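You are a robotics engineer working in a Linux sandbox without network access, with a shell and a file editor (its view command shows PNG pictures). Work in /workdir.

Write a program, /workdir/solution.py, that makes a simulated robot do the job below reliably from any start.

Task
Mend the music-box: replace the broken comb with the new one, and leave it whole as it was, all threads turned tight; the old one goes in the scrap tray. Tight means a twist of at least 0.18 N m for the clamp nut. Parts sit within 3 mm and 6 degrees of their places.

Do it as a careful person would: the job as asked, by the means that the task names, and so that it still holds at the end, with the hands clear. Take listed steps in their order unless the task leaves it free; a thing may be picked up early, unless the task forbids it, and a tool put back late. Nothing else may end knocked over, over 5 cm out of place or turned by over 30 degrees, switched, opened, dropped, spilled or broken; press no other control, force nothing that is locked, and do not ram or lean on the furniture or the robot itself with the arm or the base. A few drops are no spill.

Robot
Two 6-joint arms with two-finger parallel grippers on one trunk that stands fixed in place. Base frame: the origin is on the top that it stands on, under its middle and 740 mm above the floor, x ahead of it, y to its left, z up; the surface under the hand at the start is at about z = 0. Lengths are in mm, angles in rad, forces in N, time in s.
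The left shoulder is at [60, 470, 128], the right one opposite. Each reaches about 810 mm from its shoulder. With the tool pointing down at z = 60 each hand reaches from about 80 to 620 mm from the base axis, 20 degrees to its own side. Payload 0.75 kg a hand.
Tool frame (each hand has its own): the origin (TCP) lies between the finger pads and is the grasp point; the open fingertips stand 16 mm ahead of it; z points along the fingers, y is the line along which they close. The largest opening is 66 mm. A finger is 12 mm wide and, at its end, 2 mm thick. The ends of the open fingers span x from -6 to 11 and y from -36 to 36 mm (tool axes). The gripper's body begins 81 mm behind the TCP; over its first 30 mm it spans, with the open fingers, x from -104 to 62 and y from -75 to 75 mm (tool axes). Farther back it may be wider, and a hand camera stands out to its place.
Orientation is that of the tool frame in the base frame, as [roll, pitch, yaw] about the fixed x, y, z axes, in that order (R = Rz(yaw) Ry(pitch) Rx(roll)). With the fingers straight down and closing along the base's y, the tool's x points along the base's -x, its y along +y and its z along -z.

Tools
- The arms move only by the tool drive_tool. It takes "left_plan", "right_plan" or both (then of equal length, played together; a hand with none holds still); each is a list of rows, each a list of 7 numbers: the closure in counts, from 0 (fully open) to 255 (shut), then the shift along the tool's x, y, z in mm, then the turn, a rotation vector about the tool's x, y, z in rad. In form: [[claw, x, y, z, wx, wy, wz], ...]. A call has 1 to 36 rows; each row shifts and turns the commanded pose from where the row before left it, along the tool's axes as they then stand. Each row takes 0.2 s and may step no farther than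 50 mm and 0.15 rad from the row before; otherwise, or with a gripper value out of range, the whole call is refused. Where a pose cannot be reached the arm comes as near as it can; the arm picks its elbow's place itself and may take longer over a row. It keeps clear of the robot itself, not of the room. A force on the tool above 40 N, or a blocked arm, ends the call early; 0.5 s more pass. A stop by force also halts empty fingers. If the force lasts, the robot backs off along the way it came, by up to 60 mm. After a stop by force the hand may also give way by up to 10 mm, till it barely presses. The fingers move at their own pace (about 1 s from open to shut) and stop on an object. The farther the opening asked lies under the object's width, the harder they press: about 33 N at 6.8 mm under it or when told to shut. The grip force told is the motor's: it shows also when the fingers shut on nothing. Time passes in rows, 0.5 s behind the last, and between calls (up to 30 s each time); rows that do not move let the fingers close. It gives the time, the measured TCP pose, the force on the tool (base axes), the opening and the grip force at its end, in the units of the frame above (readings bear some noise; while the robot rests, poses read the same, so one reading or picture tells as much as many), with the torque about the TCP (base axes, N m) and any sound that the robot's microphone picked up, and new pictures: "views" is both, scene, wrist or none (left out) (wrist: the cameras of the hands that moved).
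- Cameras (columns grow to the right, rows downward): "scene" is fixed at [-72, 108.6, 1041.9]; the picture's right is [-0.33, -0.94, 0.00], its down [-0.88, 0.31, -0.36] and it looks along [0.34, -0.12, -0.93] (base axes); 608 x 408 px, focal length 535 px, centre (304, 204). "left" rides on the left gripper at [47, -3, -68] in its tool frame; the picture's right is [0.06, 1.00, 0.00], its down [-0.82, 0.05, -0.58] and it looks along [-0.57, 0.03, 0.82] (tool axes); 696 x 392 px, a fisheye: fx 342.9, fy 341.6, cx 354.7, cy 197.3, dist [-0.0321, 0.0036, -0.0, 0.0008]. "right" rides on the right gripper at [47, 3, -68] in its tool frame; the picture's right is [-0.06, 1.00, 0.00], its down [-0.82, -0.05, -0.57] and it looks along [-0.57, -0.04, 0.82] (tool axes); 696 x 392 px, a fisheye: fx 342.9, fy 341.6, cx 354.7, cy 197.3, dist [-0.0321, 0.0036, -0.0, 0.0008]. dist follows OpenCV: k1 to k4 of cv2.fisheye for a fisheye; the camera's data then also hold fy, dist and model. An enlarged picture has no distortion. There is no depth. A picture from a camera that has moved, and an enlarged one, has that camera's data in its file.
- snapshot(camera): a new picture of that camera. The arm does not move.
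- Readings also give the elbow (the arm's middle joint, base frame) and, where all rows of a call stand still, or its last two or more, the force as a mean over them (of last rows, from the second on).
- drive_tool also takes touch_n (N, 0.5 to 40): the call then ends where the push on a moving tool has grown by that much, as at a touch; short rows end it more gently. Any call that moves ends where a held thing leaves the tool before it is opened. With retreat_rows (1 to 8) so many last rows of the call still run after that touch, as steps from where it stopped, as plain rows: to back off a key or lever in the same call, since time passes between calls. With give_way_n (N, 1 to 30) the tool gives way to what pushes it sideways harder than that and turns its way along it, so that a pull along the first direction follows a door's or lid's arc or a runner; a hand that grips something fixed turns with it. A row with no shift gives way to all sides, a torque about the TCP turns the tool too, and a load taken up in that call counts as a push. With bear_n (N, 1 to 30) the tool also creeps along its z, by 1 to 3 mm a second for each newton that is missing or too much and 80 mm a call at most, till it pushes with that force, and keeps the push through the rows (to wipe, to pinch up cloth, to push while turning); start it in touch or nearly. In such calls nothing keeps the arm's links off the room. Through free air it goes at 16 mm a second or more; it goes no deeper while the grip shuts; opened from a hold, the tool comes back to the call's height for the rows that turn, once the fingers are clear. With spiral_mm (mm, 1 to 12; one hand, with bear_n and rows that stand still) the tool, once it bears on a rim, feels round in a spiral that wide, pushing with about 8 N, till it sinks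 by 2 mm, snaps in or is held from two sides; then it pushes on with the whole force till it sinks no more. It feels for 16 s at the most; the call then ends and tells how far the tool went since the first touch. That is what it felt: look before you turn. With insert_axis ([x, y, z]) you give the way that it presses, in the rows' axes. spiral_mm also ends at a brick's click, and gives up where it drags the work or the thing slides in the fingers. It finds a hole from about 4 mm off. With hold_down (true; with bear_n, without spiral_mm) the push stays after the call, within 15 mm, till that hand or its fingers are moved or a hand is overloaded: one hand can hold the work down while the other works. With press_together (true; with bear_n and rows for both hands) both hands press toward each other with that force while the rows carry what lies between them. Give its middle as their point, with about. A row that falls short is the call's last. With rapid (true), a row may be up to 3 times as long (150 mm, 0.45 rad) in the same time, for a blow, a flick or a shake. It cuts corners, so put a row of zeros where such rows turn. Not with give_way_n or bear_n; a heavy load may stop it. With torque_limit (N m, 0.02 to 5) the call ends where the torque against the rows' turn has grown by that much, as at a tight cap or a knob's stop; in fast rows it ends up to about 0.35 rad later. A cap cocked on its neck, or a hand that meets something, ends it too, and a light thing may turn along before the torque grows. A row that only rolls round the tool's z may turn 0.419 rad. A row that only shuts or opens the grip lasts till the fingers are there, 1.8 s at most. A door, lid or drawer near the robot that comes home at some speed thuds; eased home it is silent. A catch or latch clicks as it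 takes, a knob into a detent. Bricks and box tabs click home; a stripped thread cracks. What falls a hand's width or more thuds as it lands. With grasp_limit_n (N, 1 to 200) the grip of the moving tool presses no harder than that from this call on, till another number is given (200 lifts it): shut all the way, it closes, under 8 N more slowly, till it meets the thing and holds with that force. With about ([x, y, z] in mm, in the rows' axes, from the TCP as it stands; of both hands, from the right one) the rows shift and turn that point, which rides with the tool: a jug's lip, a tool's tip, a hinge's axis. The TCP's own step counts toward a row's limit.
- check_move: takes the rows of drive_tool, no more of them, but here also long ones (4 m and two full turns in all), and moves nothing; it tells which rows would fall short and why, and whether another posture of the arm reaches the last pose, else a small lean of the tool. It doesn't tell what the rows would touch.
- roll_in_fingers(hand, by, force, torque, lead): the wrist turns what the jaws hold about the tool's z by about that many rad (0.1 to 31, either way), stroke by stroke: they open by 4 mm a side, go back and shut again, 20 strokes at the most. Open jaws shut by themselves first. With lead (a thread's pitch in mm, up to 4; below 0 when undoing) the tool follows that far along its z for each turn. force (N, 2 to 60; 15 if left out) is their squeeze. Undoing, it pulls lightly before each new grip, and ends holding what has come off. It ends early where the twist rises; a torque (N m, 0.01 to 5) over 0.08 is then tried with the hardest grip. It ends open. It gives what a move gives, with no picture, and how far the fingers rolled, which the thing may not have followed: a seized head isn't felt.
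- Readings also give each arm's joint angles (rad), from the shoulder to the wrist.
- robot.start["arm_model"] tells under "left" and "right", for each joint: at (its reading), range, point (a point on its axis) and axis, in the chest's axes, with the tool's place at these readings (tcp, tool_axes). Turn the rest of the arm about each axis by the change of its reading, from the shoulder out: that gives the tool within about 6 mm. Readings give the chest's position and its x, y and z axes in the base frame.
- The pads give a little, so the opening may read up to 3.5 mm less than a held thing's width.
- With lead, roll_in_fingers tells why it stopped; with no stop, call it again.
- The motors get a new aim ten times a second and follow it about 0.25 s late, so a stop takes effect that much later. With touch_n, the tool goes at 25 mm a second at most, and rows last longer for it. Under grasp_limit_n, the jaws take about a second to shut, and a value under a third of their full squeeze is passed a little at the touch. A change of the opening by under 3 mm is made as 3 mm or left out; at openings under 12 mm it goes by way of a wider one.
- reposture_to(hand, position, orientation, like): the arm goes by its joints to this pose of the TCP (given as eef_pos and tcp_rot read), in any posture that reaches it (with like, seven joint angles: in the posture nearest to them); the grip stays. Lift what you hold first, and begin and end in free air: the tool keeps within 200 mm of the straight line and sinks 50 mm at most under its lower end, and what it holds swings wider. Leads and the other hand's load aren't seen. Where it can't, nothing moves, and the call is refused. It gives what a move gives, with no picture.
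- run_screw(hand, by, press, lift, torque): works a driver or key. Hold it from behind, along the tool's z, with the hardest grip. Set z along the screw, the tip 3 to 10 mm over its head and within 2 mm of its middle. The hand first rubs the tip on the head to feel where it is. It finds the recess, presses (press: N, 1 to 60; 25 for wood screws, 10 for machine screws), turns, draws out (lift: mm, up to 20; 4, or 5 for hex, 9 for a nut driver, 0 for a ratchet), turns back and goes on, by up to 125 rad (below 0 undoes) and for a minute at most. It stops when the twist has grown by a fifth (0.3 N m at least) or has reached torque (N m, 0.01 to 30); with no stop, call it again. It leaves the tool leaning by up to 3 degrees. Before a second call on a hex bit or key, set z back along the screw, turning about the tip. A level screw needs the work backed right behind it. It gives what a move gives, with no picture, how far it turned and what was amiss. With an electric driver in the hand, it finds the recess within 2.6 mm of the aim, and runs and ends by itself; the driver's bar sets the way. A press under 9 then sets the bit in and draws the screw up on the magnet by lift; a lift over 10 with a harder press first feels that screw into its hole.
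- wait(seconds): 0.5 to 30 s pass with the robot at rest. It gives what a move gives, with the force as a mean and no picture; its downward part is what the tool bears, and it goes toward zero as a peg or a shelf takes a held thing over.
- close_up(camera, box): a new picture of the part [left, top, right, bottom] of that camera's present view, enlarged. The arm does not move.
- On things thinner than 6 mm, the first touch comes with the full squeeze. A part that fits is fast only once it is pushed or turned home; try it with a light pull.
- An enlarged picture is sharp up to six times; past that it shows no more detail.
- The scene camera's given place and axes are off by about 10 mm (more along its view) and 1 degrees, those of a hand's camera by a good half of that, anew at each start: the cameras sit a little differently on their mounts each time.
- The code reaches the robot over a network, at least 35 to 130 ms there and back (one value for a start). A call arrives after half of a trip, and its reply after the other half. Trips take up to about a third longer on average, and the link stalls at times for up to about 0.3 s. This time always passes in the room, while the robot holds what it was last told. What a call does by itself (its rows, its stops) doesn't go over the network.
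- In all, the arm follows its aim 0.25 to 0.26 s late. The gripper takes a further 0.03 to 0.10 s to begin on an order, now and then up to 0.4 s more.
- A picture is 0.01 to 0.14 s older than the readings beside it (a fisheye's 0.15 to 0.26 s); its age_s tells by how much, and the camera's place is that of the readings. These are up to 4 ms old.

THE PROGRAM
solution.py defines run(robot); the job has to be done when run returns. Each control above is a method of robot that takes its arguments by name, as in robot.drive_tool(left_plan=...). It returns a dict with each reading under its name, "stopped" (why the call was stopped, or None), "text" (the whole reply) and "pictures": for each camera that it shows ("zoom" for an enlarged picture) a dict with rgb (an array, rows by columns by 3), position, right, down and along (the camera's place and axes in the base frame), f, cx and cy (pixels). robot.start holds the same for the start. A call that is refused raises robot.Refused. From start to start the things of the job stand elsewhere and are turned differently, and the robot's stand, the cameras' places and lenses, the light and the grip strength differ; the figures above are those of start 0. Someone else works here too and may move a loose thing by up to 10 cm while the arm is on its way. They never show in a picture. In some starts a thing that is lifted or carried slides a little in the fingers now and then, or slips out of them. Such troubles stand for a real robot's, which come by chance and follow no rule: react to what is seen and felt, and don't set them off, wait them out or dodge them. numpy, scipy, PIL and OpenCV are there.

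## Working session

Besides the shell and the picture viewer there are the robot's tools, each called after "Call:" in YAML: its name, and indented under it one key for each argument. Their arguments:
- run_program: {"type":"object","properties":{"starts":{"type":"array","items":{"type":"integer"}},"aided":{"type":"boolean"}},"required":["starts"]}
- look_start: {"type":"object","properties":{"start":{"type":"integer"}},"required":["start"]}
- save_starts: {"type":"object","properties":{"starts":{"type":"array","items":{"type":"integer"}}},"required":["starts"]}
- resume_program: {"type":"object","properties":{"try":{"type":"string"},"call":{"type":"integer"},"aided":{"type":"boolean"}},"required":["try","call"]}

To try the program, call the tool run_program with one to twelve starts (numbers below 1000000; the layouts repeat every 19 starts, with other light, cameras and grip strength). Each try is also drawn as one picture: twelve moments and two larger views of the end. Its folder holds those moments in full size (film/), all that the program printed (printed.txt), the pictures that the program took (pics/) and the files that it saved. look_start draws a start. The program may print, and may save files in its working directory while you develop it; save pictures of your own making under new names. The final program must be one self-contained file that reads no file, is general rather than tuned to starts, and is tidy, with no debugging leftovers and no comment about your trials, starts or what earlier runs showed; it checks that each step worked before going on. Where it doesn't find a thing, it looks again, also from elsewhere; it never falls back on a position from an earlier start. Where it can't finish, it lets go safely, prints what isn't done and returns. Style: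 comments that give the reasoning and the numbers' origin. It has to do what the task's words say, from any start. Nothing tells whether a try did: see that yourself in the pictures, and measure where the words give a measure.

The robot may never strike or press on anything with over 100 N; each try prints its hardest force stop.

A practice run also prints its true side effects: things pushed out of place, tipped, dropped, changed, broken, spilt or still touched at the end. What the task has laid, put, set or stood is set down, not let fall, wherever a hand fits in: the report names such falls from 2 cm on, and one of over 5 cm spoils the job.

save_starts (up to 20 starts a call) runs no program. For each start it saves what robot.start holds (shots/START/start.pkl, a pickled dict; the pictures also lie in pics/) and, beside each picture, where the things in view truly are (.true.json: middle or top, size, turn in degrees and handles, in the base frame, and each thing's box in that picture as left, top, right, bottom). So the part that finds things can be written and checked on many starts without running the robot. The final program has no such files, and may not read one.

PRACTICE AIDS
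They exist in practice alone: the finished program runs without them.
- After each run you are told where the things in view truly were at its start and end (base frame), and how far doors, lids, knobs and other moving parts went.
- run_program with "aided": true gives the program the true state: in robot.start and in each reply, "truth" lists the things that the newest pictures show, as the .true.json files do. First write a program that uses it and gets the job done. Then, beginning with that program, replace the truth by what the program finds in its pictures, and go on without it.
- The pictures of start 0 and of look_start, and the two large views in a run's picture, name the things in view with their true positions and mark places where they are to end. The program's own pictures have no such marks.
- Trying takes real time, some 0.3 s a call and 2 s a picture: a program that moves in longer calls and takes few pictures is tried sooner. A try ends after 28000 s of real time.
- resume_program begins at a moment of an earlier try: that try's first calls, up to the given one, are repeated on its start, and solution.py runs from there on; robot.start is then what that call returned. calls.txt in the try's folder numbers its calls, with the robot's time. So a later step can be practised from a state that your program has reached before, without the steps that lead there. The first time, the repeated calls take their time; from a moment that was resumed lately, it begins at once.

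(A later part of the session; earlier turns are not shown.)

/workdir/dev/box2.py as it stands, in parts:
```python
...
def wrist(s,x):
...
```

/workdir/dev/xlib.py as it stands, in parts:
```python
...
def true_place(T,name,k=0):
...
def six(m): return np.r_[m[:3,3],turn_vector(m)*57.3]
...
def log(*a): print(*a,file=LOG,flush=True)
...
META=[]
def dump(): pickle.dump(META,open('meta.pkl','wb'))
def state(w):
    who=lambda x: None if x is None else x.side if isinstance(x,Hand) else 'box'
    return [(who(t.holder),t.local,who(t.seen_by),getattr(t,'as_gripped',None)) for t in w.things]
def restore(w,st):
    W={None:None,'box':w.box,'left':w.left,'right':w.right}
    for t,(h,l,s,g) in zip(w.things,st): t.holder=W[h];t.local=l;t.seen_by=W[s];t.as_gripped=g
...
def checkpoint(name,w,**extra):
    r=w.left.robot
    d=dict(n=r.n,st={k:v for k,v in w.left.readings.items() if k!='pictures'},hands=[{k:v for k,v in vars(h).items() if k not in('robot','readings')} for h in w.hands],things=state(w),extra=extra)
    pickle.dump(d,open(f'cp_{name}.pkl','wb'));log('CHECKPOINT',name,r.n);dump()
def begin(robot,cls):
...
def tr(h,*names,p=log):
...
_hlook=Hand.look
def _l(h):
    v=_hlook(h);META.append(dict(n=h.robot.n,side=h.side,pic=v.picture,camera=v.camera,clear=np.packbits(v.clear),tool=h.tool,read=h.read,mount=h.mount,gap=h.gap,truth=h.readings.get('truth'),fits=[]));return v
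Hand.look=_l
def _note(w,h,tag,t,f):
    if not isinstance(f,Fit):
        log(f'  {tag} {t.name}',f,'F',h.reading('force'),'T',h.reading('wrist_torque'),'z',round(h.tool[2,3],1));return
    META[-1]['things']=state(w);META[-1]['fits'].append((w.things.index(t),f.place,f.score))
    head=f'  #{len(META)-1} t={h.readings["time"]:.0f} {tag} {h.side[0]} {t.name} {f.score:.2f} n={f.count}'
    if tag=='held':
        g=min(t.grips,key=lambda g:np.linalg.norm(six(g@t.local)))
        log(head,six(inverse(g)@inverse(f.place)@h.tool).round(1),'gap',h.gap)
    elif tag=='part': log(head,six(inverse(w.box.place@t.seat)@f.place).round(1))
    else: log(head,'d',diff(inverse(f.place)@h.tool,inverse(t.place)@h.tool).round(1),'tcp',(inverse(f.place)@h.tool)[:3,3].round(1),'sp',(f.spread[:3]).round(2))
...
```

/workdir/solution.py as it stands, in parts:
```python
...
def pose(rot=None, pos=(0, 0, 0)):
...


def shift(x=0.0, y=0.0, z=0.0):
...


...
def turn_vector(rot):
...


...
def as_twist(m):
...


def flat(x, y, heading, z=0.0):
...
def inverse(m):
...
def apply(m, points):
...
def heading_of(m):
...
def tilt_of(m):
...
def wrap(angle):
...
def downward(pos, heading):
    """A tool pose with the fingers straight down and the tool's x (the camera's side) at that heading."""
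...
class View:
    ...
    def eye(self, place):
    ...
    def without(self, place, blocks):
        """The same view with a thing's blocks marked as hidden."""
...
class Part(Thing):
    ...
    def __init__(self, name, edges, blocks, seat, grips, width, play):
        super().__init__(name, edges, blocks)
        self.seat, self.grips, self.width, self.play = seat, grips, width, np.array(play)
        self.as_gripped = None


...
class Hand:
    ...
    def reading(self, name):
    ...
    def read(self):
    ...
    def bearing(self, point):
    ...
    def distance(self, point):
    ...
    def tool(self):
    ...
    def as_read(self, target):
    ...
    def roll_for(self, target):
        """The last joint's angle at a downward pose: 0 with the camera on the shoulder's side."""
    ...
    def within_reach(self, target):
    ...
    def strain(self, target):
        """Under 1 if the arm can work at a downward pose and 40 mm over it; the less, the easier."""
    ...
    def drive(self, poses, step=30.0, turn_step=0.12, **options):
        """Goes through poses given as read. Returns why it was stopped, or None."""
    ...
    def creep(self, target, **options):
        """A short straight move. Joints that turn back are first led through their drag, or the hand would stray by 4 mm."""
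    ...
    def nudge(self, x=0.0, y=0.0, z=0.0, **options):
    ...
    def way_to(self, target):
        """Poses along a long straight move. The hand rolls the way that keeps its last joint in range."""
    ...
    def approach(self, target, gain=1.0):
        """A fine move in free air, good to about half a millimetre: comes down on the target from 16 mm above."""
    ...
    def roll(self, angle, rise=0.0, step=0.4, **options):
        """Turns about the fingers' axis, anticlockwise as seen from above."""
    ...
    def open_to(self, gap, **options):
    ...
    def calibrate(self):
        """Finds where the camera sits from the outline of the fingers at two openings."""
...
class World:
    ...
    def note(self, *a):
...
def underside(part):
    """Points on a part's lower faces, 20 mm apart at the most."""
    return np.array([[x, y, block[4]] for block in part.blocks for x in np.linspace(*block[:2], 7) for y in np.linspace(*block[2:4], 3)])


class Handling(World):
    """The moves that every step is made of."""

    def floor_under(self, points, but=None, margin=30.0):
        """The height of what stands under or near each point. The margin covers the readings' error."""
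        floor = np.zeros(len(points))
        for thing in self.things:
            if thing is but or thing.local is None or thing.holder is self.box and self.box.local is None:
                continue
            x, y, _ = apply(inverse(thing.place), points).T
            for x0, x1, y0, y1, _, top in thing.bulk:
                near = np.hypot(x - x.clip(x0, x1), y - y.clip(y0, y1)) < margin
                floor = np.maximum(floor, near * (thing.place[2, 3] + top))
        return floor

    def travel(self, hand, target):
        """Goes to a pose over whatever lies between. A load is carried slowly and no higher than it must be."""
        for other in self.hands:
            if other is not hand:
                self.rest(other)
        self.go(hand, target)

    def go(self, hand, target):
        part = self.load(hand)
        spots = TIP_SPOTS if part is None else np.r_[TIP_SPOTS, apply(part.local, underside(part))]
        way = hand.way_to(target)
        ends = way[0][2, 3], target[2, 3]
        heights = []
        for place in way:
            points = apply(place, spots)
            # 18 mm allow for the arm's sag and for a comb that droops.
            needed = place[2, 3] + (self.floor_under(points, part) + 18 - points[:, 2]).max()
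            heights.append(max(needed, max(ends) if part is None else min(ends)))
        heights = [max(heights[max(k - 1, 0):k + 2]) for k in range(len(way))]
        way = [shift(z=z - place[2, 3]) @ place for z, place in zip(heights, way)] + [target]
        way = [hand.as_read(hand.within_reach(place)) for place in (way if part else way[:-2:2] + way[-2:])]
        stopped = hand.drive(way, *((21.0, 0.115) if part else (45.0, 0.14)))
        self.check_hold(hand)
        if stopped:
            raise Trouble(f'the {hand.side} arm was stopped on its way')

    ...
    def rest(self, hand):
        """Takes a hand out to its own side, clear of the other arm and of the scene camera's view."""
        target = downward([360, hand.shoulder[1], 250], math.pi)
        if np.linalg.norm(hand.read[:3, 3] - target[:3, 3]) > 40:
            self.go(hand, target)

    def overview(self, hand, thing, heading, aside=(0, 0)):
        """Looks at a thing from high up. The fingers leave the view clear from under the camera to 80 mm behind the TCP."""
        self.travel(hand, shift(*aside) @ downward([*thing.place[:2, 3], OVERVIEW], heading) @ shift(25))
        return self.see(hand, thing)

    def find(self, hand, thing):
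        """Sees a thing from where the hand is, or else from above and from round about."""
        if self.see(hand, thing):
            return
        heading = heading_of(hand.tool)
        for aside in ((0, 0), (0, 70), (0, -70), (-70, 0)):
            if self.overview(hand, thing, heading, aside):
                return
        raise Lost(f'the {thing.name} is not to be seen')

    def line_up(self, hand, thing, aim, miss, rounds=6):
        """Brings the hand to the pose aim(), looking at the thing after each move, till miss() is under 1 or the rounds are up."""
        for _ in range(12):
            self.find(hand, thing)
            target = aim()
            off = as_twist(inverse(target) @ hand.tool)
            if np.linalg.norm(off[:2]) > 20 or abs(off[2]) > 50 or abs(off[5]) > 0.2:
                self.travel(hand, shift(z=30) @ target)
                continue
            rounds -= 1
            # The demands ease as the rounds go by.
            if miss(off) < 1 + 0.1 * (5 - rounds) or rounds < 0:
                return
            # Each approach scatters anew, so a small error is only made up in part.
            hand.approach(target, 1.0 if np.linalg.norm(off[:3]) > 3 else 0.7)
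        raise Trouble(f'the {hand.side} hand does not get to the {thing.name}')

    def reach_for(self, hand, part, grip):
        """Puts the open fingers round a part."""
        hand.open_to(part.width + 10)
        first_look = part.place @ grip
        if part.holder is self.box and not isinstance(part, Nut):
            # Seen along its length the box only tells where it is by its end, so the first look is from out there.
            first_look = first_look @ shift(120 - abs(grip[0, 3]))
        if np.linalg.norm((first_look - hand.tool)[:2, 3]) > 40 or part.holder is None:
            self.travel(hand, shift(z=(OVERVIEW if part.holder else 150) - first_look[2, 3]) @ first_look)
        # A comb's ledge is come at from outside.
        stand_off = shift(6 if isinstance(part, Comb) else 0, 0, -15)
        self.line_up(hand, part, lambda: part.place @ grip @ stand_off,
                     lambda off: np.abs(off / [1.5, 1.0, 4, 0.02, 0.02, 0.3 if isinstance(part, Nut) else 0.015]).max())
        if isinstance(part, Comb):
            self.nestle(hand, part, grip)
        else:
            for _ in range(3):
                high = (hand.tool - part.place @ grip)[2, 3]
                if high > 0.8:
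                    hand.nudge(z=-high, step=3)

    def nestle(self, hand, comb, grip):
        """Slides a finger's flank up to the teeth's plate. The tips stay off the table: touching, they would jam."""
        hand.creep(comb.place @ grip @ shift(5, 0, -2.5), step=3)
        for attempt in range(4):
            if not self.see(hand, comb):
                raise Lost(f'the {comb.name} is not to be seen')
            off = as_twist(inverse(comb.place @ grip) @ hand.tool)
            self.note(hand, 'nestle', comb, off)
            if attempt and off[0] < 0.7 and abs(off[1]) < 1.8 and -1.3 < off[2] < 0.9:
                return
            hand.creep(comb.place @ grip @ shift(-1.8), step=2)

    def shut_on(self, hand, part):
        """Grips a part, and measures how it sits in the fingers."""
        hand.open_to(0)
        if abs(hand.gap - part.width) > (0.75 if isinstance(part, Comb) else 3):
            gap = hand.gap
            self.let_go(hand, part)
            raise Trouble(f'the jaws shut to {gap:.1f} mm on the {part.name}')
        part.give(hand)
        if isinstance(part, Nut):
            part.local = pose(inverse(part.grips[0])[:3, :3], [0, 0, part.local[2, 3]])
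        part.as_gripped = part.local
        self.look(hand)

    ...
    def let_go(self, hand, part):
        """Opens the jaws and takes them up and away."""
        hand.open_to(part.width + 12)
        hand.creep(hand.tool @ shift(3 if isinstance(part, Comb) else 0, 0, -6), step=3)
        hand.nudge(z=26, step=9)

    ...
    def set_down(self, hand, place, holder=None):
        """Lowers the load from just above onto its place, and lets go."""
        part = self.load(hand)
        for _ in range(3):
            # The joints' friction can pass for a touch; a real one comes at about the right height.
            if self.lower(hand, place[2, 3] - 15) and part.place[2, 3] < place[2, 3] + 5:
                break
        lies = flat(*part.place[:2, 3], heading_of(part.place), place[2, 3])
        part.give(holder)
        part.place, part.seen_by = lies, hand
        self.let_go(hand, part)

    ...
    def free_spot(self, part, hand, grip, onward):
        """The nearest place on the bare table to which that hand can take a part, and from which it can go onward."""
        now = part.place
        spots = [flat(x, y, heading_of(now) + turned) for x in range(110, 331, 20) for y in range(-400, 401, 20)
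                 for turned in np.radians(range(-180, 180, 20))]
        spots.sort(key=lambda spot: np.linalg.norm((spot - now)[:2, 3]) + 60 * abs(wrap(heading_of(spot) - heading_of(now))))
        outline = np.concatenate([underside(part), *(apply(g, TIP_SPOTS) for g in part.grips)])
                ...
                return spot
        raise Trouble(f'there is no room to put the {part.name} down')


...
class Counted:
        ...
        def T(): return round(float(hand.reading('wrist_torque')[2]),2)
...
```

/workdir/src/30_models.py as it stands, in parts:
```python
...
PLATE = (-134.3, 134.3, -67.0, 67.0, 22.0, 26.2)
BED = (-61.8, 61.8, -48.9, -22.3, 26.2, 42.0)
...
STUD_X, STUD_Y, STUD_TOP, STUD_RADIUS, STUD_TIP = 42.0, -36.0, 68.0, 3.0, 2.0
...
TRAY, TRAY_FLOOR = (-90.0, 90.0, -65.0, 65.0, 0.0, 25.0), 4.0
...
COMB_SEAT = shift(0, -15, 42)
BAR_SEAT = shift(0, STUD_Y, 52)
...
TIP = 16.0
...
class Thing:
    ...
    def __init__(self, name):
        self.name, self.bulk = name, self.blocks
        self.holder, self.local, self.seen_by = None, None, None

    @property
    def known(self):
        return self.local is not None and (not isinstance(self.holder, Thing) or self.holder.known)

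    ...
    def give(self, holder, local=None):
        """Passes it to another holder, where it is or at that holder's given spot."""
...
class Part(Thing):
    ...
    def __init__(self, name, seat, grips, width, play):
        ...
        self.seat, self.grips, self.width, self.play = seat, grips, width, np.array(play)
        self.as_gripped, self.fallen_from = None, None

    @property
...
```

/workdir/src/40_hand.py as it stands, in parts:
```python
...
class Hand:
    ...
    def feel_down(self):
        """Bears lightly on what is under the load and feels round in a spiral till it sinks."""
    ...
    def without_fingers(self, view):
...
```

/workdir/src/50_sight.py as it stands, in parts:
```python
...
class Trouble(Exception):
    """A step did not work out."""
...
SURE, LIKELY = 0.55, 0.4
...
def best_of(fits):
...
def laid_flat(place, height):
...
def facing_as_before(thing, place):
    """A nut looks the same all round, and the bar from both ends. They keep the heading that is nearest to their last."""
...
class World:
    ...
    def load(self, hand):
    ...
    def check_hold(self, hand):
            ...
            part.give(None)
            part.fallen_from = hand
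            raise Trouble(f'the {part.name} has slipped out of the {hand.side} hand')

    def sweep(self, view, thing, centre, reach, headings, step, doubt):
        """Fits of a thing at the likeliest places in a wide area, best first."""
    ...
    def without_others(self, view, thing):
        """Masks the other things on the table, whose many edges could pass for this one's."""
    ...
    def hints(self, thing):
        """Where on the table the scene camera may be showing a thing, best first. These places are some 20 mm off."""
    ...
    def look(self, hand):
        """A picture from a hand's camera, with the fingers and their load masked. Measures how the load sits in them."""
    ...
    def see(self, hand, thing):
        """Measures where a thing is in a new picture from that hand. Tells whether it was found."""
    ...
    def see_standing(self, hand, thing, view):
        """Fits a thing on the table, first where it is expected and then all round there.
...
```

```bash
cd /workdir && python - <<'E'
s=open('src/30_models.py').read()
s=s.replace("        self.as_gripped, self.fallen_from = None, None\n","        self.as_gripped = None\n")
s=s.replace("        self.holder, self.local, self.seen_by = None, None, None\n","        self.holder, self.local, self.seen_by, self.lost_by = None, None, None, None\n")
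s=s.replace("return self.local is not None and (not isinstance(self.holder, Thing) or self.holder.known)","return self.local is not None and not self.lost_by and (not isinstance(self.holder, Thing) or self.holder.known)")
open('src/30_models.py','w').write(s)
s=open('src/50_sight.py').read()
s=s.replace("part.fallen_from = hand","part.lost_by = hand")
open('src/50_sight.py','w').write(s)
E
cat > src/60_handling.py <<'E'


# ---------------------------------------------------------------- getting about, taking and putting

# From this height of the TCP a hand's camera takes in most of the box.
OVERVIEW = 200.0
ASIDES = ((0, 0), (0, 70), (0, -70), (-70, 0))
# The corners of the fingertips when they are open for a part.
TIP_SPOTS = np.array([[x, y, TIP] for x in (-8, 12) for y in (-24, 0, 24)], float)


def underside(part):
    """Points on a part's lower faces, 20 mm apart at the most."""
    return np.array([[x, y, block[4]] for block in part.blocks for x in np.linspace(*block[:2], 7) for y in np.linspace(*block[2:4], 3)])


class Handling(World):
    """The moves that every step is made of."""

    def floor_under(self, points, but=None, margin=30.0):
        """The height of what stands under or near each point. The margin covers the readings' error."""
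        floor = np.zeros(len(points))
        for thing in self.things:
            if thing is but or thing.local is None or thing.holder is self.box and self.box.local is None:
                continue
            x, y, _ = apply(inverse(thing.place), points).T
            for x0, x1, y0, y1, _, top in thing.bulk:
                near = np.hypot(x - x.clip(x0, x1), y - y.clip(y0, y1)) < margin
                floor = np.maximum(floor, near * (thing.place[2, 3] + top))
        return floor

    def travel(self, hand, target):
        """Goes to a pose, with the other hand out of the way."""
        for other in self.hands:
            if other is not hand:
                self.rest(other)
        self.go(hand, target)

    def go(self, hand, target):
        """Goes to a pose over whatever lies between. A load is carried slowly and no higher than it must be."""
        part = self.load(hand)
        spots = TIP_SPOTS if part is None else np.r_[TIP_SPOTS, apply(part.local, underside(part))]
        way = hand.way_to(target)
        ends = way[0][2, 3], target[2, 3]
        heights = []
        for place in way:
            points = apply(place, spots)
            # 18 mm allow for the arm's sag and for a comb that droops.
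            needed = place[2, 3] + (self.floor_under(points, part) + 18 - points[:, 2]).max()
            heights.append(max(needed, max(ends) if part is None else min(ends)))
        heights = [max(heights[max(k - 1, 0):k + 2]) for k in range(len(way))]
        way = [shift(z=z - place[2, 3]) @ place for z, place in zip(heights, way)] + [target]
        way = [hand.as_read(hand.within_reach(place)) for place in (way if part else way[:-2:2] + way[-2:])]
        stopped = hand.drive(way, *((21.0, 0.115) if part else (45.0, 0.14)))
        self.check_hold(hand)
        if stopped:
            raise Trouble(f'the {hand.side} arm was stopped on its way')

    def rest(self, hand):
        """Takes a hand out to its own side, clear of the other arm and of the scene camera's view."""
        target = downward([360, hand.shoulder[1], 250], math.pi)
        if np.linalg.norm(hand.read[:3, 3] - target[:3, 3]) > 40:
            self.go(hand, target)

    def hover_over(self, hand, point, heading, aside=(0, 0)):
        """The fingers leave the view clear from under the camera to 80 mm behind the TCP."""
        target = shift(*aside) @ downward([*point[:2], OVERVIEW], heading) @ shift(25)
        # The leaflet stands at the back of the table.
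        target[0, 3] = np.clip(target[0, 3], 150, 400)
        self.travel(hand, target)

    def find(self, hand, thing):
        """Sees a thing from where the hand is, or else from above and from round about."""
        if self.see(hand, thing):
            return
        heading = heading_of(hand.tool)
        for aside in ASIDES:
            self.hover_over(hand, thing.place[:3, 3], heading, aside)
            if self.see(hand, thing):
                return
        thing.lost_by = hand
        raise Trouble(f'the {thing.name} is not where it was')

    def locate(self, thing):
        """Finds a thing anywhere on the table: a hand looks where the scene camera hints at it, and then all over."""
        for hand in self.hands:
            self.rest(hand)
        thing.give(None, np.eye(4))
        everywhere = [flat(x, y, 0) for y in (-400, -250, -100, 100, 250, 400) for x in (220, 400)]
        for guess in self.hints(thing)[:3] + everywhere:
            hand = min(self.hands, key=lambda h: h.distance(guess[:3, 3]))
            thing.place, thing.seen_by = guess, None
            self.hover_over(hand, guess[:3, 3], hand.bearing(guess[:3, 3]) + math.pi)
            if self.see_standing(hand, thing, self.without_others(self.look(hand), thing)):
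                thing.lost_by = None
                return
        thing.lost_by = hand
        raise Trouble(f'the {thing.name} is nowhere to be seen')

    def retrieve(self, part):
        """Finds a part that has got away, at any of the heights where it can have come to lie."""
        hand, last = part.lost_by, part.place
        part.give(None)
        headings = heading_of(last) + np.radians([0] if isinstance(part, Nut) else range(0, 360, 5))
        heading = heading_of(hand.tool)
        for aside in ASIDES:
            self.hover_over(hand, last[:3, 3], heading, aside)
            view, floors = self.look(hand), [(None, 0.0)]
            for holder, heights in ((self.tray, [TRAY_FLOOR]), (self.box, [PLATE[5], BED[5], BAR_SEAT[2, 3], 60, STUD_TOP])):
                if np.linalg.norm((holder.place - last)[:2, 3]) < 260 and self.see_standing(hand, holder, view):
                    floors += [(holder, height) for height in heights]
            for other in self.things:
                if other is not part and other.known and type(other) is type(part):
                    view = view.without(other.place, other.blocks)
            best = best_of(self.sweep(view, part, [*last[:2, 3], height], 110, headings, 2.0, [10, 10, 6, 0.1, 0.1, 0.1])[0]
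                           for _, height in floors)
            self.note(hand, 'fallen', part, best)
            if best.score > SURE:
                self.settle(part, facing_as_before(part, best.place), floors)
                part.seen_by, part.lost_by = hand, None
                return
        self.locate(part)

    def settle(self, part, place, floors):
        """Works out what a part that was seen at this place lies on."""
        holder, height = min(floors, key=lambda floor: abs(floor[1] - place[2, 3]))
        if height < PLATE[5]:
            inside = np.all(np.abs(apply(inverse(self.tray.place), place[:3, 3])[:2]) < [TRAY[1], TRAY[3]])
            holder, height = (self.tray, TRAY_FLOOR) if inside else (None, 0.0)
        if tilt_of(place) < 0.07 and abs(place[2, 3] - height) < 6:
            place = laid_flat(place, height)
        elif holder is None:
            # It leans on something.
            holder = min((self.box, self.tray), key=lambda thing: np.linalg.norm((thing.place - place)[:2, 3]))
        part.give(holder, place if holder is None else inverse(holder.place) @ place)

    def line_up(self, hand, thing, aim, miss, rounds=6):
        """Brings the hand to the pose aim(), looking at the thing after each move, till miss() is under 1 or the rounds are up."""
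        for _ in range(12):
            self.find(hand, thing)
            target = aim()
            if hand.strain(target) > 1.06:
                raise Trouble(f"the {thing.name} is out of the {hand.side} hand's reach")
            off = as_twist(inverse(target) @ hand.tool)
            if np.linalg.norm(off[:2]) > 20 or abs(off[2]) > 50 or abs(off[5]) > 0.2:
                self.travel(hand, shift(z=30) @ target)
                continue
            rounds -= 1
            # The demands ease as the rounds go by.
            if miss(off) < 1 + 0.1 * (5 - rounds) or rounds < 0:
                return
            # Each approach scatters anew, so a small error is only made up in part.
            hand.approach(target, 1.0 if np.linalg.norm(off[:3]) > 3 else 0.7)
        raise Trouble(f'the {hand.side} hand does not get to the {thing.name}')

    def reach_for(self, hand, part, grip):
        """Puts the open fingers round a part."""
        hand.open_to(part.width + 11)
        first_look = part.place @ grip
        if part.on_studs and not isinstance(part, Nut):
            # Seen along its length the box only tells where it is by its end, so the first look is from out there.
            first_look = first_look @ shift(120 - abs(grip[0, 3]))
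        if np.linalg.norm((first_look - hand.tool)[:2, 3]) > 40 or part.holder is None:
            self.travel(hand, shift(z=(OVERVIEW if part.holder else 150) - first_look[2, 3]) @ first_look)
        # A comb's ledge is come at from outside.
        stand_off = shift(6 if isinstance(part, Comb) else 0, 0, -15)
        self.line_up(hand, part, lambda: part.place @ grip @ stand_off,
                     lambda off: np.abs(off / [1.5, 1.0, 4, 0.02, 0.02, 0.3 if isinstance(part, Nut) else 0.015]).max())
        if isinstance(part, Comb):
            self.nestle(hand, part, grip)
            return
        for gain in (1.0, 0.6):
            high = (hand.tool - part.place @ grip)[2, 3]
            if high > 1.2:
                hand.nudge(z=-gain * high, step=3)
        self.note(hand, 'down', part, as_twist(inverse(part.place @ grip) @ hand.tool))

    def nestle(self, hand, comb, grip):
        """Slides a finger's flank up to the teeth's plate. The tips stay off the table: touching, they would jam."""
        hand.creep(comb.place @ grip @ shift(5, 0, -2.5), step=3)
        for attempt in range(4):
            if not self.see(hand, comb):
                raise Trouble(f'the {comb.name} does not show between the fingers')
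            off = as_twist(inverse(comb.place @ grip) @ hand.tool)
            self.note(hand, 'nestle', comb, off)
            if attempt and off[0] < 0.7 and abs(off[1]) < 2.2 and -1.3 < off[2] < 0.9:
                return
            hand.creep(comb.place @ grip @ shift(-1.5), step=2)

    def shut_on(self, hand, part):
        """Grips a part, and measures how it sits in the fingers."""
        hand.open_to(0)
        gap = hand.gap
        if abs(gap - part.width) > 2.5:
            self.let_go(hand, part)
            raise Trouble(f'the jaws shut to {gap:.1f} mm on the {part.name}')
        part.give(hand)
        if isinstance(part, Nut):
            part.local = pose(inverse(part.grips[0])[:3, :3], [0, 0, part.local[2, 3]])
        part.as_gripped = part.local
        self.look(hand)

    def take(self, hand, part, grip):
        """Picks a part up, clear of the studs. A comb that hangs badly is put back while it is still low."""
        self.reach_for(hand, part, grip)
        holder, place = part.holder, part.place
        height = max(STUD_TOP + 8 - place[2, 3], 16) if holder is self.box else 16
        self.shut_on(hand, part)
        self.lift(hand, 12)
        self.look(hand)
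        # A comb that is pinched on its ledge hangs within a degree or two, and the jaws read within 0.7 mm.
        askew = np.abs(turn_vector(part.local @ grip))
        if isinstance(part, Comb) and (max(askew[1:]) > 0.055 or abs(hand.gap - part.width) > 0.85):
            self.set_down(hand, place, holder)
            raise Trouble(f'the {part.name} does not hang well in the fingers')
        self.lift(hand, height - 12)

    def lift(self, hand, height):
        hand.creep(shift(z=height) @ hand.tool, step=2.5)
        self.check_hold(hand)

    def let_go(self, hand, part):
        """Opens the jaws and takes them up and away."""
        hand.open_to(part.width + 12)
        hand.creep(hand.tool @ shift(3 if isinstance(part, Comb) else 0, 0, -6), step=3)
        hand.nudge(z=26, step=9)

    def foot(self, hand):
        """The height of the load's underside where the fingers hold it."""
        part = self.load(hand)
        return apply(part.place, apply(inverse(part.local), [0, 0, TIP]) * [1, 1, 0])[2]

    def lower(self, hand, height):
        """Goes down till the load's foot is at that height, or meets something. Tells whether it met something."""
        for _ in range(3):
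            way = self.foot(hand) - height
            if way < 0.6:
                break
            # 6 N lie just over what the joints' friction adds to the reading during a steady descent.
            stopped = hand.nudge(z=-way, step=1.0, touch_n=6.0)
            self.check_hold(hand)
            if stopped:
                return True
        return False

    def set_down(self, hand, place, holder=None):
        """Lowers the load from just above onto its place, and lets go."""
        part = self.load(hand)
        for _ in range(3):
            # The joints' friction can pass for a touch; a real one comes at about the right height.
            self.lower(hand, place[2, 3] - 15)
            if self.foot(hand) < place[2, 3] + 5:
                break
        self.note(hand, 'set down', part, np.array([self.foot(hand) - place[2, 3]]))
        lies = laid_flat(part.place, place[2, 3])
        part.give(holder)
        part.place, part.seen_by = lies, hand
        self.let_go(hand, part)

    def ways(self, part, places):
        """The hands and grips that serve a part at all these places, easiest first."""
        options = [(max(hand.strain(place @ grip) for place in places), hand, grip) for hand in self.hands for grip in part.grips]
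        return [(hand, grip) for strain, hand, grip in sorted(options, key=lambda option: option[0]) if strain < 1]

    def free_spot(self, part, ways, onward=None):
        """The nearest place on the bare table to which one of these hands and grips can take a part, with that way.

        From there it must be possible to take the part to one of the onward places.
        """
        now = part.place
        spots = [flat(x, y, heading_of(now) + turned) for x in range(110, 331, 20) for y in range(-400, 401, 20)
                 for turned in np.radians(range(-180, 180, 20))]
        spots.sort(key=lambda spot: np.linalg.norm((spot - now)[:2, 3]) + 60 * abs(wrap(heading_of(spot) - heading_of(now))))
        outline = np.concatenate([underside(part), *(apply(grip, TIP_SPOTS) for grip in part.grips)])
        for margin, ease in ((40, 0.92), (25, 0.97)):
            for spot in spots:
                points, tcps = apply(spot, outline), apply(spot, [grip[:3, 3] for grip in part.grips])
                # The gripper reaches 105 mm from the TCP, and must keep off the trunk, the arms' feet and the leaflet.
                if np.hypot(*tcps[:, :2].T).min() < 175 or tcps[:, 0].max() > 300 or points[:, 0].max() > 350:
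                    continue
                able = [(hand, grip) for hand, grip in ways if hand.strain(spot @ grip) < ease]
                if not able or min(hand.distance(tcp) for hand in self.hands for tcp in tcps) < 200:
                    continue
                if self.floor_under(points, part, margin).any():
                    continue
                if onward is None or any(hand.strain(spot @ grip) < ease for place in onward for hand, grip in self.ways(part, [spot, place])):
                    return spot, *able[0]
        raise Trouble(f'there is no room to put the {part.name} down')

    def put_at(self, hand, spot):
        part = self.load(hand)
        self.travel(hand, shift(z=22) @ spot @ inverse(part.local))
        self.set_down(hand, spot)
        self.find(hand, part)

    def lay_aside(self, part, onward):
        spot, hand, grip = self.free_spot(part, self.ways(part, [part.place]), onward)
        self.take(hand, part, grip)
        self.put_at(hand, spot)

    def bring(self, part, places):
        """Takes a part in a hand and grip that serve for one of these places; if none does, by way of the table."""
        def options():
            return [(*way, place) for place in places for way in self.ways(part, [part.place, place])]
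        if not options():
            self.lay_aside(part, places)
        if not options():
            raise Trouble(f"the {part.name} is out of the hands' reach")
        hand, grip, place = min(options(), key=lambda o: max(o[0].strain(o[2] @ o[1]), o[0].strain(part.place @ o[1])))
        self.take(hand, part, grip)
        return hand, grip, place

    def free_hands(self):
        """Sets down what a hand still holds, and gets empty fingers clear of what they were at."""
        for hand in self.hands:
            part = self.load(hand)
            if part:
                grip = inverse(part.local)
                self.put_at(hand, self.free_spot(part, [(hand, grip)])[0])
            elif hand.tool[2, 3] < 120:
                hand.open_to(36)
                hand.nudge(z=30, step=6)

    def recover(self):
        self.free_hands()
        for thing in self.things:
            if thing.lost_by:
                self.retrieve(thing) if isinstance(thing, Part) else self.locate(thing)
E
cat > src/70_job.py <<'E'


# ---------------------------------------------------------------- the job

# The thread's pitch, and how far a nut travels on it.
PITCH, THREAD = 1.0, 6.0
# A stroke of the wrist runs from this roll to its opposite.
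STROKE = 2.3
# The 0.18 N m asked for and a third more, as the reckoned torque is rough. The pads slip at about 0.35 N m, and
# they then walk off the nut, so they must not be asked for that much.
TIGHT = 0.24
ATTEMPTS = 6


class Job(Handling):

    def get_ready(self):
        """Finds everything before anything is taken apart."""
        for hand in self.hands:
            self.rest(hand)
        for hand in self.hands:
            if not hand.calibrated:
                hand.calibrate()
        for thing in (self.box, self.tray, self.new):
            if not thing.known:
                self.locate(thing)

    def way_to_nut(self, nut):
        ways = self.ways(nut, [nut.place, self.box.place @ nut.rest])
        if not ways:
            raise Trouble(f"the {nut.name} is out of the hands' reach")
        return ways[0]

    def regrip(self, hand, nut, roll):
        """Takes a new grip on a nut at that roll of the wrist."""
        hand.open_to(nut.width + 12)
        hand.roll(roll - hand.roll_for(hand.read))
        off = (nut.place @ nut.grips[0] - hand.tool)[:3, 3]
        self.note(hand, 'regrip', nut, off)
        # The jaws centre themselves on the nut, so only a larger drift is made up.
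        if np.abs(off).max() > 2.5:
            hand.creep(shift(*0.7 * off) @ hand.tool, step=2)
        hand.open_to(0)
        if abs(hand.gap - nut.width) > 2.5:
            raise Trouble(f'the jaws shut to {hand.gap:.1f} mm on the {nut.name}')

    def stroke(self, hand, nut, roll, **options):
        """Turns a nut till the wrist is at that roll. Tells how far it went and whether the torque stopped it."""
        start = hand.roll_for(hand.read)
        stopped = hand.roll(roll - start, rise=PITCH * (roll - start) / math.tau, **options)
        turned = hand.roll_for(hand.read) - start
        nut.local = shift(z=PITCH * turned / math.tau) @ nut.local
        self.note(hand, 'stroke', nut, np.r_[turned, nut.raised, hand.gap])
        if hand.gap < nut.width - 4 or stopped and 'torque' not in stopped:
            raise Trouble(f'the fingers have come off the {nut.name}')
        return abs(turned), bool(stopped)

    def comes_off(self, hand):
        """Pulls at a nut, with too little force to move the box."""
        start = hand.read[2, 3]
        for pulls in range(1, 7):
            hand.nudge(z=3, step=1.5)
            self.note(hand, 'pull', self.box, np.r_[hand.read[2, 3] - start])
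            if hand.read[2, 3] - start > 3:
                return True
            if hand.reading('force')[2] < -17:
                break
        hand.nudge(z=-3 * pulls + 3, step=3)
        return False

    def unscrew(self, hand, nut):
        """Turns a nut off its stud, and ends holding it."""
        for _ in range(15):
            self.regrip(hand, nut, -STROKE)
            if nut.raised > THREAD - 1:
                # A nut that is pressed down sticks at the end of its thread.
                hand.nudge(z=3)
            self.stroke(hand, nut, STROKE, **({'torque_limit': TIGHT} if nut.raised > THREAD - 1 else {}))
            if nut.raised > THREAD + 0.3 and self.comes_off(hand):
                nut.give(hand, inverse(nut.grips[0]))
                nut.as_gripped = nut.local
                self.lift(hand, 10)
                return
        raise Trouble(f'the {nut.name} does not come off')

    def take_off(self, nut):
        if nut.holder is not self.box or nut.local[2, 3] < BED[5] - 5:
            return
        hand, grip = self.way_to_nut(nut)
        if nut.on_studs:
            self.reach_for(hand, nut, grip)
            self.unscrew(hand, nut)
        else:
            self.take(hand, nut, grip)

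        def over_rest(height):
            return shift(z=height) @ self.box.place @ nut.rest @ inverse(nut.local)
        self.travel(hand, over_rest(50))
        self.line_up(hand, self.box, lambda: over_rest(12), lambda off: np.abs(off / [3, 3, 5, 0.03, 0.03, 0.3]).max())
        self.set_down(hand, self.box.place @ nut.rest, self.box)
        self.find(hand, nut)

    def take_off_bar(self):
        if self.bar.holder is self.box:
            self.lay_aside(self.bar, [self.box.place @ BAR_SEAT])

    def scrap(self):
        comb = self.old
        if comb.holder is not self.tray or tilt_of(comb.local) > 0.1:
            spots = [flat(0, 0, turned, TRAY_FLOOR) @ shift(0, 5) for turned in (0, math.pi)]
            hand, grip, place = self.bring(comb, [self.tray.place @ spot for spot in spots])
            # The fingers need room at the end where they hold it.
            spot = inverse(self.tray.place) @ place @ shift(-7 * np.sign(grip[0, 3]))

            def over_tray(height):
                return shift(z=height) @ self.tray.place @ spot @ inverse(comb.local)
            self.travel(hand, over_tray(65) @ shift(45))
            self.line_up(hand, self.tray, lambda: over_tray(35), lambda off: np.abs(off / [4, 4, 8, 0.04, 0.04, 0.05]).max())
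            self.set_down(hand, self.tray.place @ spot, self.tray)
            self.find(hand, comb)

    def hole_miss(self, part):
        """How far the worse of a held part's holes is from its stud."""
        holes = np.array([[end * STUD_X, STUD_Y, part.seat[2, 3]] for end in (-1, 1)])
        if isinstance(part, Nut):
            holes = part.seat[None, :3, 3]
        now = apply(inverse(self.box.place) @ part.place @ inverse(part.seat), holes)
        self.note(part.holder, 'holes', part, (now - holes).ravel())
        return np.linalg.norm((now - holes)[:, :2], axis=1).max()

    def thread_on(self, hand, part, height, slack):
        """Lowers the held part over the studs, till it is within slack of that height.

        The holes leave half a millimetre, and the pictures can be off by one more. What sight leaves over is found by feel.
        """
        def hover():
            return self.box.place @ shift(z=STUD_TOP + 4 - part.seat[2, 3]) @ part.seat @ inverse(part.local)

        def is_down():
            self.find(hand, self.box)
            return self.hole_miss(part) < 2.5 and part.place[2, 3] < height + slack

        for _ in range(3):
            self.line_up(hand, self.box, hover, lambda off: max(self.hole_miss(part) / 0.7, abs(off[2]) / 2.5))
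            for _ in range(2):
                self.lower(hand, height - 4)
                if not height + slack < self.foot(hand) < STUD_TOP - 4:
                    break
            if is_down():
                return
            hand.feel_down()
            if is_down():
                return
            self.lift(hand, STUD_TOP + 8 - self.foot(hand))
        raise Trouble(f'the {part.name} does not go onto the studs')

    def mount(self, part):
        if not part.seated:
            hand, grip, seat = self.bring(part, [self.box.place @ part.seat])
            self.travel(hand, shift(z=96 - seat[2, 3]) @ seat @ inverse(part.local) @ shift(120 - abs(grip[0, 3])))
            self.thread_on(hand, part, part.seat[2, 3], 3.5)
            part.give(self.box, part.seat)
            self.let_go(hand, part)
            self.find(hand, part)
        if not part.seated:
            raise Trouble(f'the {part.name} is not right down on its seat')

    def screw_down(self, hand, nut):
        """Turns a nut in till the torque stops the hand."""
        for _ in range(12):
            self.regrip(hand, nut, STROKE)
            # A stop comes a quarter of a second late, so the last turn is made slowly.
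            if self.stroke(hand, nut, -STROKE, step=0.15 if nut.raised < 1.6 else 0.35, torque_limit=TIGHT)[1]:
                return
        raise Trouble(f'the {nut.name} does not get tight')

    def screw_on(self, nut):
        if nut.on_studs:
            hand, grip = self.way_to_nut(nut)
        else:
            hand, grip, seat = self.bring(nut, [self.box.place @ nut.seat])
            self.travel(hand, shift(z=28) @ seat @ inverse(nut.local))
            self.thread_on(hand, nut, nut.seat[2, 3] + THREAD, 1.2)
            nut.give(self.box, shift(z=THREAD) @ nut.seat)
            # The first stroke starts from where the wrist is, so that the thread has caught before the jaws open.
            self.stroke(hand, nut, -STROKE, step=0.3, torque_limit=TIGHT)
            self.screw_down(hand, nut)
            self.let_go(hand, nut)
        # It is tight if it is seen on its seat, and a new, well centred grip meets the torque at once.
        for _ in range(4):
            self.travel(hand, shift(z=25) @ nut.place @ grip)
            self.reach_for(hand, nut, grip)
            seated = nut.seated
            hand.open_to(0)
            turned, stopped = self.stroke(hand, nut, hand.roll_for(hand.read) - 0.7, step=0.06, torque_limit=TIGHT)
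            if not stopped:
                self.screw_down(hand, nut)
            self.let_go(hand, nut)
            if stopped and seated:
                return
        raise Trouble(f'the {nut.name} does not go down to the bar')

    def steps(self):
        return [('find the box, the tray and the new comb', self.get_ready),
                *[(f'take off the {nut.name}', functools.partial(self.take_off, nut)) for nut in self.nuts],
                ('take off the clamp bar', self.take_off_bar),
                ('put the broken comb in the scrap tray', self.scrap),
                ('fit the new comb', functools.partial(self.mount, self.new)),
                ('put back the clamp bar', functools.partial(self.mount, self.bar)),
                *[(f'tighten the {nut.name}', functools.partial(self.screw_on, nut)) for nut in self.nuts[::-1]]]

    def persist(self, step):
        """Each step starts from what is known of the things, so after a mishap it can be tried anew. Tells whether it got done."""
        for attempt in range(ATTEMPTS):
            try:
                if attempt:
                    self.recover()
                step()
                return True
            except (Trouble, self.left.robot.Refused) as trouble:
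                print(f'Trouble: {trouble}.')
        return False

    def withdraw(self):
        """Leaves the hands empty and clear of the work."""
        self.persist_quietly = None
        for _ in range(3):
            try:
                self.free_hands()
                for hand in self.hands:
                    self.rest(hand)
                return
            except (Trouble, self.left.robot.Refused) as trouble:
                print(f'Trouble: {trouble}.')


def run(robot):
    job = Job(robot)
    to_do = job.steps()
    while to_do and job.persist(to_do[0][1]):
        to_do.pop(0)
    job.withdraw()
    print('Not done: ' + '; '.join(name for name, _ in to_do) + '.' if to_do else 'The music-box is mended.')
E
sed -i '/self.persist_quietly/d' src/70_job.py
cat > dev/build.sh <<'E'
#!/bin/sh
# build.sh            -> real program;  build.sh dev/xN.py -> library + experiment
cd /workdir
if [ -z "$1" ]; then cat src/*.py | grep -v '^ *self\.note(' > solution.py; else cat src/*.py dev/xlib.py "$@" > solution.py; fi
python -m py_compile solution.py
E
python - <<'E'
s=open('/workdir/dev/xlib.py').read()
s=s.replace("x.side if isinstance(x,Hand) else 'box'","x.side if isinstance(x,Hand) else 'box' if isinstance(x,Box) else 'tray'")
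s=s.replace("W={None:None,'box':w.box,","W={None:None,'tray':w.tray,'box':w.box,")
s=s.replace("""    elif tag=='part':""","""    elif tag=='fallen': log(head,six(f.place).round(1));tr(h,t.name.split()[-1])
    elif tag=='part':""")
s=s.replace("""    v=_hlook(h);META.append(dict(n=h.robot.n,side=h.side,pic=v.picture,camera=v.camera,clear=np.packbits(v.clear),""","""    v=_hlook(h);META.append(dict(n=h.robot.n,side=h.side,pic=v.picture,camera=v.camera,clear=np.packbits(h.without_fingers(v).clear),""")
s=s.replace("""log('CHECKPOINT',name,r.n);dump()""","""log('CHECKPOINT',name,r.n)""")
s=s.replace("""log(f'  {tag} {t.name}',f,""","""log(f'  {tag} {t.name}',f if tag!='nestle' and tag!='down' else f*[1,1,1,57,57,57],""")
open('/workdir/dev/xlib.py','w').write(s)
s=open('/workdir/dev/dv.py').read()
s=s.replace("{None:None,'box':w.box,","{None:None,'tray':w.tray,'box':w.box,")
open('/workdir/dev/dv.py','w').write(s)
E
cat > dev/x9.py <<'E'
import traceback,builtins
def run(robot):
    w,X=begin(robot,Job);steps=w.steps()
    def p(*a):
        builtins.print(f'[{k}@{w.left.robot.n}]',*a);log('!!!!',*a)
    globals()['print']=p
    try:
        for k,(name,step) in enumerate(steps):
            if k<X.get('k',0): continue
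            checkpoint(str(k),w,k=k);log('=====',k,name)
            if not w.persist(step): print('GAVE UP');break
            tr(w.left,'comb','bar','nut','box')
        else: print('DONE')
        w.withdraw()
    except Exception as e:
        print('CRASH',repr(e));log(traceback.format_exc())
    finally: dump()
E
dev/build.sh dev/x9.py; cat > /tmp/a.py <<'E'
exec(open('dev/dv.py').read())
import time
Job.note=lambda *a:None
class R:
    def __init__(s,k): s.start=pickle.load(open(f'/workdir/shots/{k}/start.pkl','rb'))
for k in range(19):
    r=R(k);w=Job(r);T={}
    for f in glob.glob(f'shots/{k}/pics/*.true.json'):
        d=json.load(open(f));d=d if isinstance(d,list) else d.get('things',d)
        for t in d: T.setdefault(t['name'],[t])
    if not all(n in T for n in('musical box','scrap tray','new comb')): print(k,'missing',list(T));continue
    w.box.place=true_place(T,'musical box');w.tray.place=true_place(T,'scrap tray');w.new.place=true_place(T,'new comb')
    o=[];t0=time.time()
    def S(h,g,*P): return f"{h.side[0]}{max(h.strain(p@g) for p in P):.2f}"
    try:
        for n in w.nuts: h,g=w.way_to_nut(n);o.append(S(h,g,n.place,w.box.place@n.rest));n.local=n.rest
        spot,h,g=w.free_spot(w.bar,w.ways(w.bar,[w.bar.place]),[w.box.place@BAR_SEAT]);o.append(f"bar {S(h,g,w.bar.place,spot)} d{np.linalg.norm((spot-w.bar.place)[:2,3]):.0f}");w.bar.give(None,spot)
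        for part,places in((w.old,[w.tray.place@flat(0,0,t,4) for t in(0,math.pi)]),(w.new,[w.box.place@COMB_SEAT])):
            op=lambda:[(*way,p) for p in places for way in w.ways(part,[part.place,p])]
            if not op():
                spot,h,g=w.free_spot(part,w.ways(part,[part.place]),places);o.append(f"RELAY {S(h,g,part.place,spot)} {spot[:2,3]} {wrap(heading_of(spot)-heading_of(part.place))*57:.0f}");part.give(None,spot)
            h,g,p=min(op(),key=lambda o:max(o[0].strain(o[2]@o[1]),o[0].strain(part.place@o[1])));o.append(part.name[:3]+' '+S(h,g,part.place,p));part.give(None,p)
    except Trouble as e: o.append(str(e))
    print(k,' | '.join(o),f'{time.time()-t0:.1f}s')
E
cp /tmp/a.py dev/plan.py; python /tmp/a.py
```

```text
0 l0.85 | r0.74 | bar r0.76 d157 | bro l0.80 | new r0.71 0.2s
1 l0.71 | l0.83 | bar l0.72 d111 | bro l0.70 | new r0.96 0.2s
2 l0.62 | l0.85 | bar r0.97 d258 | bro l0.70 | new r0.90 0.4s
3 r0.71 | r0.57 | bar r0.60 d93 | RELAY r0.92 [130.  80.] -159 | bro l0.63 | new r0.74 1.5s
4 r0.90 | r0.68 | bar r0.71 d134 | bro l0.95 | new r0.77 0.2s
5 l0.87 | r0.78 | bar r0.80 d137 | bro l0.94 | new r0.74 0.2s
6 r0.84 | r0.69 | bar r0.70 d112 | bro l0.96 | new r0.85 0.2s
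7 l0.77 | r0.85 | bar l0.79 d141 | bro l0.74 | new r0.81 0.2s
8 l0.83 | r0.81 | bar l0.85 d190 | bro l0.78 | new r0.76 0.3s
9 r0.85 | r0.75 | bar r0.76 d121 | bro l0.91 | new r0.93 0.2s
10 l0.86 | r0.81 | bar l0.88 d137 | bro l0.83 | new r0.92 0.2s
11 l0.86 | r0.87 | bar r0.87 d118 | bro l0.82 | new r0.85 0.1s
12 l0.87 | r0.74 | bar l0.88 d173 | bro l0.84 | new r0.75 0.2s
13 l0.85 | r0.79 | bar l0.86 d157 | bro l0.82 | new r0.75 0.2s
14 r0.77 | r0.60 | bar r0.70 d138 | bro l0.95 | new r0.89 0.2s
15 r0.91 | r0.74 | bar l0.94 d159 | bro l0.90 | new r1.00 0.2s
16 l0.82 | r0.78 | bar r0.79 d149 | bro l0.78 | new r0.90 0.2s
17 l0.82 | r0.79 | bar r0.81 d197 | bro l0.78 | RELAY r0.74 [ 250. -280.] -60 | new r0.75 0.4s
18 l0.96 | r0.82 | bar r0.83 d113 | bro l0.92 | new r0.78 0.1s
```

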